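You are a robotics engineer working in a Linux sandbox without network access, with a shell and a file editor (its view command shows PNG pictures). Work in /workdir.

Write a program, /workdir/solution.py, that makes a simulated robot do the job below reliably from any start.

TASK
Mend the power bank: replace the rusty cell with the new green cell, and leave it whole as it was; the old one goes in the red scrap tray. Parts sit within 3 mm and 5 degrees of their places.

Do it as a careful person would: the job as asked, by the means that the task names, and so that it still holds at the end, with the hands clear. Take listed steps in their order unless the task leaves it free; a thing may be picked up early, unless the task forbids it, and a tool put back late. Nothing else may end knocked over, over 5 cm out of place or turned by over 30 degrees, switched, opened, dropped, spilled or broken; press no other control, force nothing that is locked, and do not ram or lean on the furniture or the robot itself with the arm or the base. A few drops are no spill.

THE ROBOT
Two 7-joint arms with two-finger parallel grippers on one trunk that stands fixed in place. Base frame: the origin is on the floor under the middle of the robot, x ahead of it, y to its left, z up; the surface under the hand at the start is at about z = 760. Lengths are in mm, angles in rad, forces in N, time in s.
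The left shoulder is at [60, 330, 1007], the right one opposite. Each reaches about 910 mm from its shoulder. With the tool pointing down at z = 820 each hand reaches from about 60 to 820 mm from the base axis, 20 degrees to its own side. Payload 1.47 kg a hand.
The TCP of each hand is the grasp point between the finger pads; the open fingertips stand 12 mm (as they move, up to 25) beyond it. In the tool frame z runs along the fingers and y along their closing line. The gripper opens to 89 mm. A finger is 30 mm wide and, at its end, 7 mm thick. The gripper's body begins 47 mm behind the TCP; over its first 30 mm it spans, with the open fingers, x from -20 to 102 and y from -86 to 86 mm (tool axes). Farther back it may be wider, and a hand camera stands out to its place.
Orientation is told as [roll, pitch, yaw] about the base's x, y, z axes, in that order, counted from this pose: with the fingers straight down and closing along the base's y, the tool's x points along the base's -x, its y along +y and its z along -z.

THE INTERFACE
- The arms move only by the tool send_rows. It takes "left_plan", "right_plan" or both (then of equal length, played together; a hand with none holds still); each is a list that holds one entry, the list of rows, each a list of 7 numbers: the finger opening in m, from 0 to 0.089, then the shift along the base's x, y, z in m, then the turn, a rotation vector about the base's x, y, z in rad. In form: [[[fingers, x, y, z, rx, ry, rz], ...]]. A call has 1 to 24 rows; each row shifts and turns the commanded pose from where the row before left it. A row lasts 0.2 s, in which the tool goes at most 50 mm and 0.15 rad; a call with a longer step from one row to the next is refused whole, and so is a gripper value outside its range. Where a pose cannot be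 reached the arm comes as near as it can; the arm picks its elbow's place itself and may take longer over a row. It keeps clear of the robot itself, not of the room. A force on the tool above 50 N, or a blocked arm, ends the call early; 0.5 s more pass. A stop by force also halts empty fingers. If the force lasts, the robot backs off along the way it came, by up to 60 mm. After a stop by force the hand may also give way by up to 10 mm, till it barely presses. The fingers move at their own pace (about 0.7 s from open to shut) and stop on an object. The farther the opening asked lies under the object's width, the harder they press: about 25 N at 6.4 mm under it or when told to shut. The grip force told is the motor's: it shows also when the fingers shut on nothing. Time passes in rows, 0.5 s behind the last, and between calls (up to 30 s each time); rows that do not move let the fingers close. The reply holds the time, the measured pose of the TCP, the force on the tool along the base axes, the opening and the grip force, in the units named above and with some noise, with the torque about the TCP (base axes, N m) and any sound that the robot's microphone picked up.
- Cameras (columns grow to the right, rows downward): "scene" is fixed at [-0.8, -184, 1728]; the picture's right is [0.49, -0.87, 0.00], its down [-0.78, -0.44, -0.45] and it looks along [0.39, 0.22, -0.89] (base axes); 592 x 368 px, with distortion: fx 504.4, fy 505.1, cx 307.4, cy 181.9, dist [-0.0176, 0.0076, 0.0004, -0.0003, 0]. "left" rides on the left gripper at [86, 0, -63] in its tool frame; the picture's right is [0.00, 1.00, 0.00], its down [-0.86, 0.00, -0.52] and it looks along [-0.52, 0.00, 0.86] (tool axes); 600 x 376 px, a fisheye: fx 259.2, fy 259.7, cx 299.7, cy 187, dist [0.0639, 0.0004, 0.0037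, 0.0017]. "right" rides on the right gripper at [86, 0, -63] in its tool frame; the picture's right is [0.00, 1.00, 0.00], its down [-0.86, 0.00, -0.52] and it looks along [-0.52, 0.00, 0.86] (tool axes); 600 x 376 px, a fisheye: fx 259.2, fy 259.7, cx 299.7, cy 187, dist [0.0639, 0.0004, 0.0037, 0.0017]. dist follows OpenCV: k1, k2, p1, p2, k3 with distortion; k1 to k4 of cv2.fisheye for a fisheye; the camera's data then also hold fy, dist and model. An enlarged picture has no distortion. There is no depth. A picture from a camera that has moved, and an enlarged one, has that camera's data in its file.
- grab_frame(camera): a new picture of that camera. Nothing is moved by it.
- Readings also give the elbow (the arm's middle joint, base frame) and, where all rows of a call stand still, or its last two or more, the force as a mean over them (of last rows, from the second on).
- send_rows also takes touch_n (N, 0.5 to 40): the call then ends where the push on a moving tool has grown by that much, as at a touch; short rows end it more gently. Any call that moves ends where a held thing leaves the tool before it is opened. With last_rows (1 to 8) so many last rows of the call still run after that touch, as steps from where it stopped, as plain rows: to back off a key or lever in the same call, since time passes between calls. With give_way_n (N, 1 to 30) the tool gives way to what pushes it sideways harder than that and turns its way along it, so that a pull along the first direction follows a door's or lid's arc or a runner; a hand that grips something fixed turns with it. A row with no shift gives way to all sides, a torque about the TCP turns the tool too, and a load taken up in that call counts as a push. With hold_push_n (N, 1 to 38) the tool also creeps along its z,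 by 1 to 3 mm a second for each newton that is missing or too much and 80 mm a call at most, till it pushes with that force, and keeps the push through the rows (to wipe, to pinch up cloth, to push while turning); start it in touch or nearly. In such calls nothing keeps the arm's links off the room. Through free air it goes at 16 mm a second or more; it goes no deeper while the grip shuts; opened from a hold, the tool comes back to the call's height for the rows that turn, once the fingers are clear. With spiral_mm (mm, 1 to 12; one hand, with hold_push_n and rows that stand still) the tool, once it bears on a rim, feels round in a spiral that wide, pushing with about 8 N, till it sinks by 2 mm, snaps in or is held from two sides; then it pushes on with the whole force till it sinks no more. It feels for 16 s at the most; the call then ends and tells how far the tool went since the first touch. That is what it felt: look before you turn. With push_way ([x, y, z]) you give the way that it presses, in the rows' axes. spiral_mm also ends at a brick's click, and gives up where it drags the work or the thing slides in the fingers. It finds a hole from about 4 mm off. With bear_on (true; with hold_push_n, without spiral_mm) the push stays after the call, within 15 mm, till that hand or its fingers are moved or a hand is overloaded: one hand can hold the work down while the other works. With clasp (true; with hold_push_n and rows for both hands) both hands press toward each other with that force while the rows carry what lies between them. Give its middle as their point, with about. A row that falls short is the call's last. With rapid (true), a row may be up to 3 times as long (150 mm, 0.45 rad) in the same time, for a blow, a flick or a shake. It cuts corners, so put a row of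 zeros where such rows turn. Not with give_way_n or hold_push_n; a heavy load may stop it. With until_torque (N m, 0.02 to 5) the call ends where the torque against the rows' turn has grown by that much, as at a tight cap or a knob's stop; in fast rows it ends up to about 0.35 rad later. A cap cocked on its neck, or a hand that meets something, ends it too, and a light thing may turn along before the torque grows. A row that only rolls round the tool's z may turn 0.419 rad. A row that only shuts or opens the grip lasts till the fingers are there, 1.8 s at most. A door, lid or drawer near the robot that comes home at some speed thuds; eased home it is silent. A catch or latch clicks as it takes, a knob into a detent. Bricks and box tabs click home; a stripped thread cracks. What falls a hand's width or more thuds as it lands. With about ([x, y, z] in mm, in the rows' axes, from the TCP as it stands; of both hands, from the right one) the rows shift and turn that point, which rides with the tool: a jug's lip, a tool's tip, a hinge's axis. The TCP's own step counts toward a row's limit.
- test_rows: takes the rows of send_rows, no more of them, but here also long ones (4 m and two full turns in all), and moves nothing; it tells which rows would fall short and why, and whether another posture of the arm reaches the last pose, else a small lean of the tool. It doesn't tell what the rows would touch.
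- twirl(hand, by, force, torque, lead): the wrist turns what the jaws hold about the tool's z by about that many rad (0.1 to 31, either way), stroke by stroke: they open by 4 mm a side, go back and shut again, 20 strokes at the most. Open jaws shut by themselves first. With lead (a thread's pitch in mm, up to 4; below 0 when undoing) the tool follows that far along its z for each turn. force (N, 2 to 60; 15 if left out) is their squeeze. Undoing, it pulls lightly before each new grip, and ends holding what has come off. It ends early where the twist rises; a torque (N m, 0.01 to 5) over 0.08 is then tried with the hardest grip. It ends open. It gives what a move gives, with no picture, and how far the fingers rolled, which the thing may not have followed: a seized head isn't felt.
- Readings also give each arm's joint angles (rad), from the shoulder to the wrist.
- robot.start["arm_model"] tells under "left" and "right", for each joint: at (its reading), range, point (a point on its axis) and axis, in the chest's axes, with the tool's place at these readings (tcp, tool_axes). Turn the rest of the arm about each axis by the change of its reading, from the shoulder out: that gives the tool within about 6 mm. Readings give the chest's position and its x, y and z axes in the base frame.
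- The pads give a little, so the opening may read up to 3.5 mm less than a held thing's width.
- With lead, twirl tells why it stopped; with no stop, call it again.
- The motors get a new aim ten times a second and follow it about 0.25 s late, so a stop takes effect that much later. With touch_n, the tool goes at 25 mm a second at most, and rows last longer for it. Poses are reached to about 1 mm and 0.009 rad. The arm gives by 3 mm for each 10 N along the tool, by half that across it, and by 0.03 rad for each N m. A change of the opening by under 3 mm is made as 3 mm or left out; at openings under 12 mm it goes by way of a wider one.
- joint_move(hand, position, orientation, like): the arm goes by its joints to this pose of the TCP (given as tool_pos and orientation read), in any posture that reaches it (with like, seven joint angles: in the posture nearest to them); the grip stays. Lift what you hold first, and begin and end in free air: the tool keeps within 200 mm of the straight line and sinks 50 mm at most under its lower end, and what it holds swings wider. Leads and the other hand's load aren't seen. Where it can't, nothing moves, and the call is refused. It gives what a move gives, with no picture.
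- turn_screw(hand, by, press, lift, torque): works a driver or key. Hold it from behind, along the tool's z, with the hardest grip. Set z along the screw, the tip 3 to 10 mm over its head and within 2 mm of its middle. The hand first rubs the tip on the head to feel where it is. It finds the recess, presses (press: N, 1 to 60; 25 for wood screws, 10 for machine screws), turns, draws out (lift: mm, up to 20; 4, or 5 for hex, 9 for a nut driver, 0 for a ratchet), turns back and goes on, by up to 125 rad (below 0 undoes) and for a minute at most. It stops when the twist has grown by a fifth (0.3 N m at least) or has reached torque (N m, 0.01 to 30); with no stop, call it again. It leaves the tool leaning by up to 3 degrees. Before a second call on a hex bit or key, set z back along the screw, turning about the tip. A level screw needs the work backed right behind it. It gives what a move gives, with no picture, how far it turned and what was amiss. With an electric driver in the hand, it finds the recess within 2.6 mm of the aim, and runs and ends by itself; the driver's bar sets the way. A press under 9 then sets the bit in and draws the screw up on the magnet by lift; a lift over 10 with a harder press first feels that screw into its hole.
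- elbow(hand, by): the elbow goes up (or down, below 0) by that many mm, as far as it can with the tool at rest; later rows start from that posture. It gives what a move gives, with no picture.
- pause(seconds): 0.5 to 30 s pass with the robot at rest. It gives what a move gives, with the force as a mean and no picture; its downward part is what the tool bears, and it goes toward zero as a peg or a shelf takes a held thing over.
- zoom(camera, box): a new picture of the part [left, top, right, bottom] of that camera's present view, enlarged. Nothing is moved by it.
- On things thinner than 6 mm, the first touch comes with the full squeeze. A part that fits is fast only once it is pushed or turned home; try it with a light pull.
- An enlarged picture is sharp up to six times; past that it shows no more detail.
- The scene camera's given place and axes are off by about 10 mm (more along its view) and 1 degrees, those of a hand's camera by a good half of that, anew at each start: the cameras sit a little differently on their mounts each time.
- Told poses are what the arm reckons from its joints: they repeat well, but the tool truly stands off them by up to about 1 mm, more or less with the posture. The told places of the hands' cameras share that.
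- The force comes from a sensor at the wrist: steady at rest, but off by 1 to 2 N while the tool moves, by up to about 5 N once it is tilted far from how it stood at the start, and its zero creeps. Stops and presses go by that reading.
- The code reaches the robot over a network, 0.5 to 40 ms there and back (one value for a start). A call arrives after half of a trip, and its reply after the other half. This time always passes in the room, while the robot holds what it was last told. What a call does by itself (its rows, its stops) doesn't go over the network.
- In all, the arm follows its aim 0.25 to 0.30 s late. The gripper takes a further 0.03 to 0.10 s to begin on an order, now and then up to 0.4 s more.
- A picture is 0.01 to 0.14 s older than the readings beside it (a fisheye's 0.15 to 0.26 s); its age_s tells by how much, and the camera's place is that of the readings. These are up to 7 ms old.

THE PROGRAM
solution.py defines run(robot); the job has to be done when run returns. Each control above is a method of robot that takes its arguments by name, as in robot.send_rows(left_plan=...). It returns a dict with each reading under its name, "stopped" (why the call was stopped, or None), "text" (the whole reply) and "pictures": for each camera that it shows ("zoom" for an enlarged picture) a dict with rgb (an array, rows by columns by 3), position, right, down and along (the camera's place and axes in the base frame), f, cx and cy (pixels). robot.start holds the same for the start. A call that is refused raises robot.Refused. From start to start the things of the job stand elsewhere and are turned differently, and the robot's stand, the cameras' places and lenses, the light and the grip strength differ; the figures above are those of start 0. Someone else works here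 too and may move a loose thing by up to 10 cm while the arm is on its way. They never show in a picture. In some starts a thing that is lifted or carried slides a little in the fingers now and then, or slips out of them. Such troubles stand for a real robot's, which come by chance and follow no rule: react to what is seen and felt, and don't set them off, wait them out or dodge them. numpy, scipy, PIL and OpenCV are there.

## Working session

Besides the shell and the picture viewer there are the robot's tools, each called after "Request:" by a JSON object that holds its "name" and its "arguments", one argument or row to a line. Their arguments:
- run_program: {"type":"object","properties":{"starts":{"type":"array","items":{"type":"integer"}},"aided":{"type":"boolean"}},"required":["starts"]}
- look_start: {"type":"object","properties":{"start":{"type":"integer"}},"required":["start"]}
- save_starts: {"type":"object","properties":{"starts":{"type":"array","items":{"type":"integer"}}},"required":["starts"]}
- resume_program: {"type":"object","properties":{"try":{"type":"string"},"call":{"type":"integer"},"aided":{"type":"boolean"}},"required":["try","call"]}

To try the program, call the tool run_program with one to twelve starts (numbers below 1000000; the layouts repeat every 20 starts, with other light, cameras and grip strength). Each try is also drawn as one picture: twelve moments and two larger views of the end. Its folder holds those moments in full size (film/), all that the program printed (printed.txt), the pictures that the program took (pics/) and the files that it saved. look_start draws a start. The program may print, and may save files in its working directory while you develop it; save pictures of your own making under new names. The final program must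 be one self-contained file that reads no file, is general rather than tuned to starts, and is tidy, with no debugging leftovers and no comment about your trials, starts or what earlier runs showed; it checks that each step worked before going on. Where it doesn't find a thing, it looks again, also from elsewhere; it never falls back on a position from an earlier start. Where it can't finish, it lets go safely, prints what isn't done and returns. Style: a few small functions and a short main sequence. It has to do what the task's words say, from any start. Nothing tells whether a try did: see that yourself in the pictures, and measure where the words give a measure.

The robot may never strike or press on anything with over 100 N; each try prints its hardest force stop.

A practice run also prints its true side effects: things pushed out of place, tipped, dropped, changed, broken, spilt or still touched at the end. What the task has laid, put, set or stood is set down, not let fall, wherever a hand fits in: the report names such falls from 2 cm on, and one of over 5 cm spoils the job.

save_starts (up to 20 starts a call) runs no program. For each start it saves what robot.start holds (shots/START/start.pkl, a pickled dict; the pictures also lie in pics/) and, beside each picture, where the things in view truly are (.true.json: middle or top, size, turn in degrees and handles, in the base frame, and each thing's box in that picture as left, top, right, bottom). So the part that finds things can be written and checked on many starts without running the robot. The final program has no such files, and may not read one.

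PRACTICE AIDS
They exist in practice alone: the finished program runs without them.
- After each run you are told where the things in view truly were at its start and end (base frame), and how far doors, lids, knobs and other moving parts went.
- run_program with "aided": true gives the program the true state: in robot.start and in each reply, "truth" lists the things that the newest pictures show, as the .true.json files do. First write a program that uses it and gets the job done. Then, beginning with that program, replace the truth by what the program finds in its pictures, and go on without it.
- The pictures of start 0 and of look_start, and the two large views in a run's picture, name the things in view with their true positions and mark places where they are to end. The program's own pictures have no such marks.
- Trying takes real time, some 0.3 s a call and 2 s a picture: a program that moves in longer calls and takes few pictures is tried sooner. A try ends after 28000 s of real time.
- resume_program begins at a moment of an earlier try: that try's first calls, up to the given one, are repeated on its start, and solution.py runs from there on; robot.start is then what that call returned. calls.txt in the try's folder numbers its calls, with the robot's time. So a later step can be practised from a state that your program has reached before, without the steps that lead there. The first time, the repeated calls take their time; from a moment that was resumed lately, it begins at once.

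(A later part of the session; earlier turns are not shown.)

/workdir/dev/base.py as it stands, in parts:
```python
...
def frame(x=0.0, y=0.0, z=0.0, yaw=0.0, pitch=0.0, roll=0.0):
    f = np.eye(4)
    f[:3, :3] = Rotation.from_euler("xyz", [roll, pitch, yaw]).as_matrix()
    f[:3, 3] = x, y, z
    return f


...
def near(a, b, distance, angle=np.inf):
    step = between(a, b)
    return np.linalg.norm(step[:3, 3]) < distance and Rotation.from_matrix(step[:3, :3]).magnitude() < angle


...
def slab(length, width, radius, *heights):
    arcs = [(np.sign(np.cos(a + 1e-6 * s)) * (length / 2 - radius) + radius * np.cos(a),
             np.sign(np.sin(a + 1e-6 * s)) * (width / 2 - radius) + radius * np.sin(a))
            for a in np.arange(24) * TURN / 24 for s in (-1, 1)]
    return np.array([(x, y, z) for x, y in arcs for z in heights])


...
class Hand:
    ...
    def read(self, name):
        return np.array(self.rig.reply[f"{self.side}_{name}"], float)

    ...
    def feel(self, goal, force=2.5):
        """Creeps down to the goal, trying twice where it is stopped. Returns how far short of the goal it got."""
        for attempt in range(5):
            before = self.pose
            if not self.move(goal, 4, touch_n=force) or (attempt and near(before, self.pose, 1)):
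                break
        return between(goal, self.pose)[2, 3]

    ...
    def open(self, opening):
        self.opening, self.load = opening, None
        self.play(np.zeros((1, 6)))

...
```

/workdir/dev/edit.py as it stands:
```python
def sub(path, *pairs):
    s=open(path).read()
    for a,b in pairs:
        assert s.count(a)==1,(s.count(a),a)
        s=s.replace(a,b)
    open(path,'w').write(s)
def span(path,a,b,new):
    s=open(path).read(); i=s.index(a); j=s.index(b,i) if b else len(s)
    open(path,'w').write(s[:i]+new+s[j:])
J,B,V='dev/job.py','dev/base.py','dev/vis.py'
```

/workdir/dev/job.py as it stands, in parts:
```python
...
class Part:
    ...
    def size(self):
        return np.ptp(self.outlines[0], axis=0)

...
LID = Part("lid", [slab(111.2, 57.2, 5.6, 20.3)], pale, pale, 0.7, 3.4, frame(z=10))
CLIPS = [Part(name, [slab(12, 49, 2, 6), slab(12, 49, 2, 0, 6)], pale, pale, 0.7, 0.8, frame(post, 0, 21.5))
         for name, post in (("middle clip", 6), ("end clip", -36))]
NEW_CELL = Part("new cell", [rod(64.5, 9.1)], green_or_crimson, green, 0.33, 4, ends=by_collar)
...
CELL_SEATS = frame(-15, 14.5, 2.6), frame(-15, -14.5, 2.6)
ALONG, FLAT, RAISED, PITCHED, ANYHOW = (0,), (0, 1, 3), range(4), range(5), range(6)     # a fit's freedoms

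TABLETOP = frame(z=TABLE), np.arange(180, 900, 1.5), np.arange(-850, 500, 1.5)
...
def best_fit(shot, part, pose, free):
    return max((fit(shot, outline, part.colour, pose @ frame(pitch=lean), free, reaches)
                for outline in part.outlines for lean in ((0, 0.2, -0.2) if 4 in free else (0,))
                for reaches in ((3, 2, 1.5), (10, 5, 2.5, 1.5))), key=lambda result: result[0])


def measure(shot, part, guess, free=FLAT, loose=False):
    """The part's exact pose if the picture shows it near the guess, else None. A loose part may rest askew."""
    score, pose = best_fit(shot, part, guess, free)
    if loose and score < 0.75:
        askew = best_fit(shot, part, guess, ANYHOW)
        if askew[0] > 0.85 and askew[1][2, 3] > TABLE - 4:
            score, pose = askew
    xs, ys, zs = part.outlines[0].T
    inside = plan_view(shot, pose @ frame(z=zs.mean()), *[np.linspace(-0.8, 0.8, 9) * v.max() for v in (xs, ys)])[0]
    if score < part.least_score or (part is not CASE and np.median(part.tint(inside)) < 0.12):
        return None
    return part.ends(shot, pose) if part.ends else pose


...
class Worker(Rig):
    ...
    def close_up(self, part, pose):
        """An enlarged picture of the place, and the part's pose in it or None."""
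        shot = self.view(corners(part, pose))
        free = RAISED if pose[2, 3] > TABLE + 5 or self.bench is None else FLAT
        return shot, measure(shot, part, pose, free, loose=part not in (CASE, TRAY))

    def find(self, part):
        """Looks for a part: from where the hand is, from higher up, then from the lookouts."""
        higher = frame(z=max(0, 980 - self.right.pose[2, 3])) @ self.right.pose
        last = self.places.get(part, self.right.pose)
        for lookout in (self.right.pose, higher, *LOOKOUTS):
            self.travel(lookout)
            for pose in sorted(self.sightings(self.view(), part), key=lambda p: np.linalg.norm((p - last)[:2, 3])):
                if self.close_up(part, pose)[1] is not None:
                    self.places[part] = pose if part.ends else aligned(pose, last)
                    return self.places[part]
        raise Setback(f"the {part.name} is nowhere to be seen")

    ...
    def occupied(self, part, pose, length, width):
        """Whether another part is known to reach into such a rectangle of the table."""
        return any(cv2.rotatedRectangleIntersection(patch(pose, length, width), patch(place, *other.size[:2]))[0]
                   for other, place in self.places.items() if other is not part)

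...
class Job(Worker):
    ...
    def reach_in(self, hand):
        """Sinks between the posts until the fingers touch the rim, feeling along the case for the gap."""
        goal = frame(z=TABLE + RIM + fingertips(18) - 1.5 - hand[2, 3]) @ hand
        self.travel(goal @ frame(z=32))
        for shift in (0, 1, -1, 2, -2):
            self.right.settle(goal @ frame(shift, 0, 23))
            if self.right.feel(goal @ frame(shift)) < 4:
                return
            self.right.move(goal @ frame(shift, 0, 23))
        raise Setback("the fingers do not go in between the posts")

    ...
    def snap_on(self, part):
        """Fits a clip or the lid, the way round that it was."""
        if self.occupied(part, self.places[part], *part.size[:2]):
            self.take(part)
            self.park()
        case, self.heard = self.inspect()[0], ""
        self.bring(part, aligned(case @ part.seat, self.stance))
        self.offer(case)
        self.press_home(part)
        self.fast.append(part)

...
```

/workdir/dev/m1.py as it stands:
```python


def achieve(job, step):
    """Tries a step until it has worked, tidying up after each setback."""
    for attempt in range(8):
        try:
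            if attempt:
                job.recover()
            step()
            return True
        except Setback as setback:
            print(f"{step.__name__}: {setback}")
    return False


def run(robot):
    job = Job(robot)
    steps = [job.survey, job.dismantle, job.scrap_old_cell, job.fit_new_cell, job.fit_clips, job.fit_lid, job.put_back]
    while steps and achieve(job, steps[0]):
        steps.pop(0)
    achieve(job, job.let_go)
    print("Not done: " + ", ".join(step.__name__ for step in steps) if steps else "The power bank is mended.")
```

```bash
cd /workdir && cp -r dev /tmp/dev_bak5 && python - <<'E'
exec(open('dev/edit.py').read())
sub(J,('''CLIPS = [Part(name, [slab(12, 49, 2, 6), slab(12, 49, 2, 0, 6)], pale, pale, 0.7, 0.8, frame(post, 0, 21.5))
         for name, post in (("middle clip", 6), ("end clip", -36))]''',
'''CLIPS = [Part(name, [slab(12, 49, 2, 6), slab(12, 49, 2, 0, 6), slab(6, 49, 1, 12)], pale, pale, 0.7, 0.8,
              frame(post, 0, 21.5)) for name, post in (("middle clip", 6), ("end clip", -36))]'''),
('''ALONG, FLAT, RAISED, PITCHED, ANYHOW = (0,), (0, 1, 3), range(4), range(5), range(6)     # a fit's freedoms
''','''# What a fit may change, out of x, y, z, yaw, pitch and roll
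ALONG, FLAT, RAISED, PITCHED, ROLLED, ANYHOW = (0,), (0, 1, 3), range(4), range(5), (0, 1, 2, 3, 5), range(6)
'''),
("askew = best_fit(shot, part, guess, ANYHOW)","askew = best_fit(shot, part, guess, ROLLED if part in CLIPS else ANYHOW)"),
('''        last = self.places.get(part, self.right.pose)
''','''        last = self.places.get(part, self.right.pose)
        reach = 250 if part in CLIPS and part in self.places else np.inf
'''),
("if self.close_up(part, pose)[1] is not None:","if near(pose, last, reach) and self.close_up(part, pose)[1] is not None:"),
("for shift in (0, 1, -1, 2, -2):","for shift in (0, 0.7, -0.7, 1.4, -1.4, 2.1, -2.1):"),
("if self.right.feel(goal @ frame(shift)) < 4:","if self.right.feel(goal @ frame(shift)) < 5:"),
("if self.occupied(part, self.places[part], *part.size[:2]):","if part in self.places and self.occupied(part, self.places[part], *part.size[:2]):"),
)
E
dev/mk.sh dev/base.py dev/vis.py dev/job.py dev/m1.py dev/log.py; python -c "import solution"; rm -f log.txt; grep -h "feel" runs/03[2-6]_*/log.txt | awk '{print}' | grep -E "op2[0-9]|op1[0-9]" | awk '{for(i=1;i<=NF;i++) if($i=="->") print $(i+1)}' | sort -n | uniq -c | awk '{printf "%s:%s ", $2,$1}'
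```

```text
-1.0:1 -0.7:2 -0.6:1 -0.5:1 -0.4:4 -0.3:4 -0.1:2 0.0:3 0.1:2 0.2:3 0.3:3 0.4:1 0.5:2 1.0:1 1.1:2 1.2:2 1.3:3 1.4:3 1.5:5 1.6:3 1.7:3 1.8:2 2.0:3 2.1:3 2.2:1 2.4:1 2.5:1 2.6:5 2.8:2 2.9:4 3.0:1 3.1:2 3.4:1 3.5:1 3.6:2 3.9:1 4.0:2 4.2:1 9.3:1 10.8:1 10.9:1 11.0:1 11.2:1 11.4:2 11.5:2 11.6:2 11.7:1 11.8:3 11.9:4 12.0:3 12.2:1 12.3:1 12.4:1 12.7:2 13.8:1 14.1:1 14.6:1 14.9:1 15.4:1 22.1:1 
```

Request:
{"name": "run_program", "arguments": {
  "starts": [22,45,46,47,48,49],
  "aided": true
}}

```text
start 22: the program ran to its end; ended at 427 s after 332 calls; force stops 0; side effects: none; picture: runs/037_start22/film.png
truly, at the start (base frame, mm): power bank case middle [462.0, -157.0, 773.0], turned -93.0 degrees; green cell middle [572.0, -263.0, 769.0], turned -76.0 degrees; power bank lid middle [462.0, -157.0, 780.0], turned -93.0 degrees; red scrap tray top [414.0, 172.0, 764.0], turned -78.0 degrees; red scrap tray middle [414.0, 172.0, 772.0], turned -78.0 degrees; cell rest middle [457.0, -8.0, 766.0], turned -98.0 degrees; leaflet middle [604.0, 190.0, 893.0], turned -90.0 degrees
truly, at the end (base frame, mm): power bank case middle [462.0, -158.0, 773.0], turned -92.0 degrees; green cell middle [448.0, -142.0, 772.0], turned -92.0 degrees; power bank lid middle [462.0, -158.0, 780.0], turned -93.0 degrees; rusty cell middle [417.0, 159.0, 773.0], turned -76.0 degrees; red scrap tray top [414.0, 173.0, 764.0], turned -78.0 degrees; cell rest middle [457.0, -8.0, 766.0], turned -98.0 degrees; suction cup middle [750.0, -160.0, 781.0], turned 90.0 degrees; red scrap tray middle [414.0, 173.0, 772.0], turned -78.0 degrees; leaflet middle [604.0, 190.0, 893.0], turned -90.0 degrees; warming plate middle [785.0, 100.0, 794.0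], turned 90.0 degrees
truly, parts that move: screwdriver swivel cap turns from 0 (shut) to 360 (open) degrees: -0 at the start, -0 to -0 on the way, -0 at the end
The power bank is mended.

start 45: the program ran to its end; ended at 656 s after 481 calls; force stops 0; side effects: none; picture: runs/037_start45/film.png
truly, at the start (base frame, mm): power bank case middle [553.0, -263.0, 773.0], turned -42.0 degrees; green cell middle [418.0, -257.0, 769.0], turned -131.0 degrees; power bank lid middle [553.0, -263.0, 780.0], turned -42.0 degrees; red scrap tray top [356.0, 139.0, 764.0], turned -86.0 degrees; leaflet middle [552.0, 138.0, 893.0], turned -91.0 degrees; cell rest middle [375.0, -56.0, 766.0], turned -55.0 degrees; red scrap tray middle [356.0, 139.0, 772.0], turned -86.0 degrees; suction cup middle [700.0, -210.0, 781.0], turned 90.0 degrees; warming plate middle [735.0, 50.0, 794.0], turned 90.0 degrees
truly, at the end (base frame, mm): power bank case middle [639.0, -294.0, 773.0], turned 31.0 degrees; green cell middle [635.0, -314.0, 772.0], turned 31.0 degrees; green cell middle [619.0, -289.0, 772.0], turned 31.0 degrees; cell clip middle [609.0, -313.0, 785.0], turned 31.0 degrees; cell clip middle [644.0, -291.0, 785.0], turned 31.0 degrees; power bank lid middle [388.0, -537.0, 770.0], turned -90.0 degrees; rusty cell middle [358.0, 127.0, 773.0], turned -85.0 degrees; red scrap tray top [357.0, 139.0, 764.0], turned -86.0 degrees; suction cup middle [700.0, -210.0, 781.0], turned 90.0 degrees; cell rest middle [375.0, -56.0, 766.0], turned -55.0 degrees
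truly, parts that move: screwdriver swivel cap turns from 0 (shut) to 360 (open) degrees: -0 at the start, -0 to -0 on the way, -0 at the end
scrap_old_cell: the rusty cell slipped out of the fingers
fit_clips: the middle clip slipped out of the fingers
fit_clips: the end clip has slid in the fingers
fit_clips: the end clip slipped out of the fingers
fit_clips: a snap fit does not come off
fit_clips: the middle clip slipped out of the fingers
fit_clips: the case is nowhere to be seen
fit_clips: the case is nowhere to be seen
fit_clips: the middle clip slipped out of the fingers
let_go: the case slipped out of the fingers
Not done: fit_clips, fit_lid, put_back

start 46: the program ran to its end; ended at 465 s after 338 calls; force stops 0; side effects: none; picture: runs/037_start46/film.png
truly, at the start (base frame, mm): power bank case middle [493.0, -204.0, 773.0], turned -68.0 degrees; green cell middle [389.0, -94.0, 769.0], turned 59.0 degrees; power bank lid middle [493.0, -204.0, 780.0], turned -68.0 degrees; red scrap tray top [363.0, 255.0, 764.0], turned -82.0 degrees; leaflet middle [540.0, 178.0, 893.0], turned -89.0 degrees; cell rest middle [369.0, 18.0, 766.0], turned -121.0 degrees; red scrap tray middle [363.0, 255.0, 772.0], turned -82.0 degrees; warming plate middle [735.0, 150.0, 794.0], turned 90.0 degrees; suction cup middle [700.0, -110.0, 781.0], turned 90.0 degrees
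truly, at the end (base frame, mm): power bank case middle [492.0, -204.0, 773.0], turned -68.0 degrees; green cell middle [473.0, -194.0, 772.0], turned -69.0 degrees; power bank lid middle [492.0, -204.0, 780.0], turned -68.0 degrees; rusty cell middle [363.0, 242.0, 773.0], turned -82.0 degrees; red scrap tray top [364.0, 255.0, 764.0], turned -82.0 degrees; suction cup middle [700.0, -110.0, 781.0], turned 90.0 degrees; cell rest middle [369.0, 18.0, 766.0], turned -121.0 degrees; leaflet middle [540.0, 178.0, 893.0], turned -89.0 degrees; red scrap tray middle [364.0, 255.0, 772.0], turned -82.0 degrees; warming plate middle [735.0, 150.0, 794.0], turned 90.0 degrees
truly, parts that move: screwdriver swivel cap turns from 0 (shut) to 360 (open) degrees: -0 at the start, -0 to -0 on the way, -0 at the end
The power bank is mended.

start 47: the program ran to its end; ended at 857 s after 545 calls; force stops 0; side effects: none; picture: runs/037_start47/film.png
truly, at the start (base frame, mm): power bank case middle [423.0, -142.0, 773.0], turned -143.0 degrees; green cell middle [566.0, -229.0, 769.0], turned -112.0 degrees; power bank lid middle [423.0, -142.0, 780.0], turned -143.0 degrees; red scrap tray top [412.0, 166.0, 764.0], turned -101.0 degrees; leaflet middle [584.0, 151.0, 893.0], turned -90.0 degrees; red scrap tray middle [412.0, 166.0, 772.0], turned -101.0 degrees; cell rest middle [420.0, -9.0, 766.0], turned -102.0 degrees; suction cup middle [750.0, -210.0, 781.0], turned 90.0 degrees
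truly, at the end (base frame, mm): power bank case middle [424.0, -142.0, 773.0], turned -143.0 degrees; green cell middle [428.0, -121.0, 772.0], turned -143.0 degrees; power bank lid middle [424.0, -142.0, 780.0], turned -143.0 degrees; rusty cell middle [412.0, 152.0, 773.0], turned -100.0 degrees; red scrap tray top [413.0, 166.0, 764.0], turned -101.0 degrees; cell rest middle [420.0, -9.0, 766.0], turned -102.0 degrees; leaflet middle [584.0, 151.0, 893.0], turned -90.0 degrees; red scrap tray middle [413.0, 166.0, 772.0], turned -101.0 degrees; suction cup middle [750.0, -210.0, 781.0], turned 90.0 degrees
truly, parts that move: screwdriver swivel cap turns from 0 (shut) to 360 (open) degrees: -0 at the start, -0 to -0 on the way, -0 at the end
dismantle: a snap fit does not come off
dismantle: the case is not clear yet
fit_clips: the middle clip slipped out of the fingers
The power bank is mended.

start 48: the program ran to its end; ended at 1065 s after 679 calls; force stops 0; side effects: none; picture: runs/037_start48/film.png
truly, at the start (base frame, mm): power bank case middle [533.0, -227.0, 773.0], turned -81.0 degrees; green cell middle [457.0, -116.0, 769.0], turned -29.0 degrees; power bank lid middle [533.0, -227.0, 780.0], turned -81.0 degrees; red scrap tray top [454.0, 129.0, 764.0], turned -90.0 degrees; leaflet middle [645.0, 109.0, 893.0], turned -89.0 degrees; cell rest middle [439.0, -23.0, 766.0], turned -81.0 degrees; red scrap tray middle [454.0, 129.0, 772.0], turned -90.0 degrees
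truly, at the end (base frame, mm): power bank case middle [485.0, -641.0, 784.0], turned 88.0 degrees; green cell middle [498.0, -657.0, 777.0], turned 88.0 degrees; green cell middle [471.0, -656.0, 787.0], turned 88.0 degrees; cell clip middle [489.0, -636.0, 795.0], turned -93.0 degrees; cell clip middle [580.0, -545.0, 763.0], turned -91.0 degrees; power bank lid middle [430.0, -597.0, 770.0], turned -95.0 degrees; rusty cell middle [453.0, 118.0, 773.0], turned -92.0 degrees; red scrap tray top [455.0, 129.0, 764.0], turned -90.0 degrees
truly, parts that move: screwdriver swivel cap turns from 0 (shut) to 360 (open) degrees: -0 at the start, -0 to -0 on the way, -0 at the end
dismantle: a snap fit does not come off
dismantle: a snap fit does not come off
dismantle: the middle clip is not between the fingers
fit_clips: the case has been moved
fit_clips: the case is nowhere to be seen
fit_clips: the case is nowhere to be seen
fit_clips: the case is nowhere to be seen
fit_clips: the case is nowhere to be seen
fit_clips: the case is nowhere to be seen
fit_clips: the case is nowhere to be seen
fit_clips: the case is nowhere to be seen
Not done: fit_clips, fit_lid, put_back

start 49: the program ran to its end; ended at 432 s after 328 calls; force stops 0; side effects: none; picture: runs/037_start49/film.png
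truly, at the start (base frame, mm): power bank case middle [327.0, -242.0, 773.0], turned -88.0 degrees; green cell middle [518.0, -328.0, 769.0], turned 44.0 degrees; power bank lid middle [327.0, -242.0, 780.0], turned -88.0 degrees; red scrap tray top [324.0, 89.0, 764.0], turned -87.0 degrees; leaflet middle [495.0, 111.0, 893.0], turned -88.0 degrees; cell rest middle [339.0, -74.0, 766.0], turned -114.0 degrees; red scrap tray middle [324.0, 89.0, 772.0], turned -87.0 degrees; warming plate middle [685.0, 0.0, 794.0], turned 90.0 degrees; suction cup middle [650.0, -260.0, 781.0], turned 90.0 degrees
truly, at the end (base frame, mm): power bank case middle [327.0, -242.0, 773.0], turned -89.0 degrees; green cell middle [312.0, -226.0, 772.0], turned -89.0 degrees; power bank lid middle [327.0, -242.0, 780.0], turned -89.0 degrees; rusty cell middle [323.0, 77.0, 773.0], turned -89.0 degrees; red scrap tray top [324.0, 89.0, 764.0], turned -87.0 degrees; cell rest middle [339.0, -74.0, 766.0], turned -114.0 degrees; suction cup middle [650.0, -260.0, 781.0], turned 90.0 degrees; red scrap tray middle [324.0, 89.0, 772.0], turned -87.0 degrees; leaflet middle [495.0, 111.0, 893.0], turned -88.0 degrees
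truly, parts that move: screwdriver swivel cap turns from 0 (shut) to 360 (open) degrees: -0 at the start, -0 to -0 on the way, -0 at the end
The power bank is mended.
```

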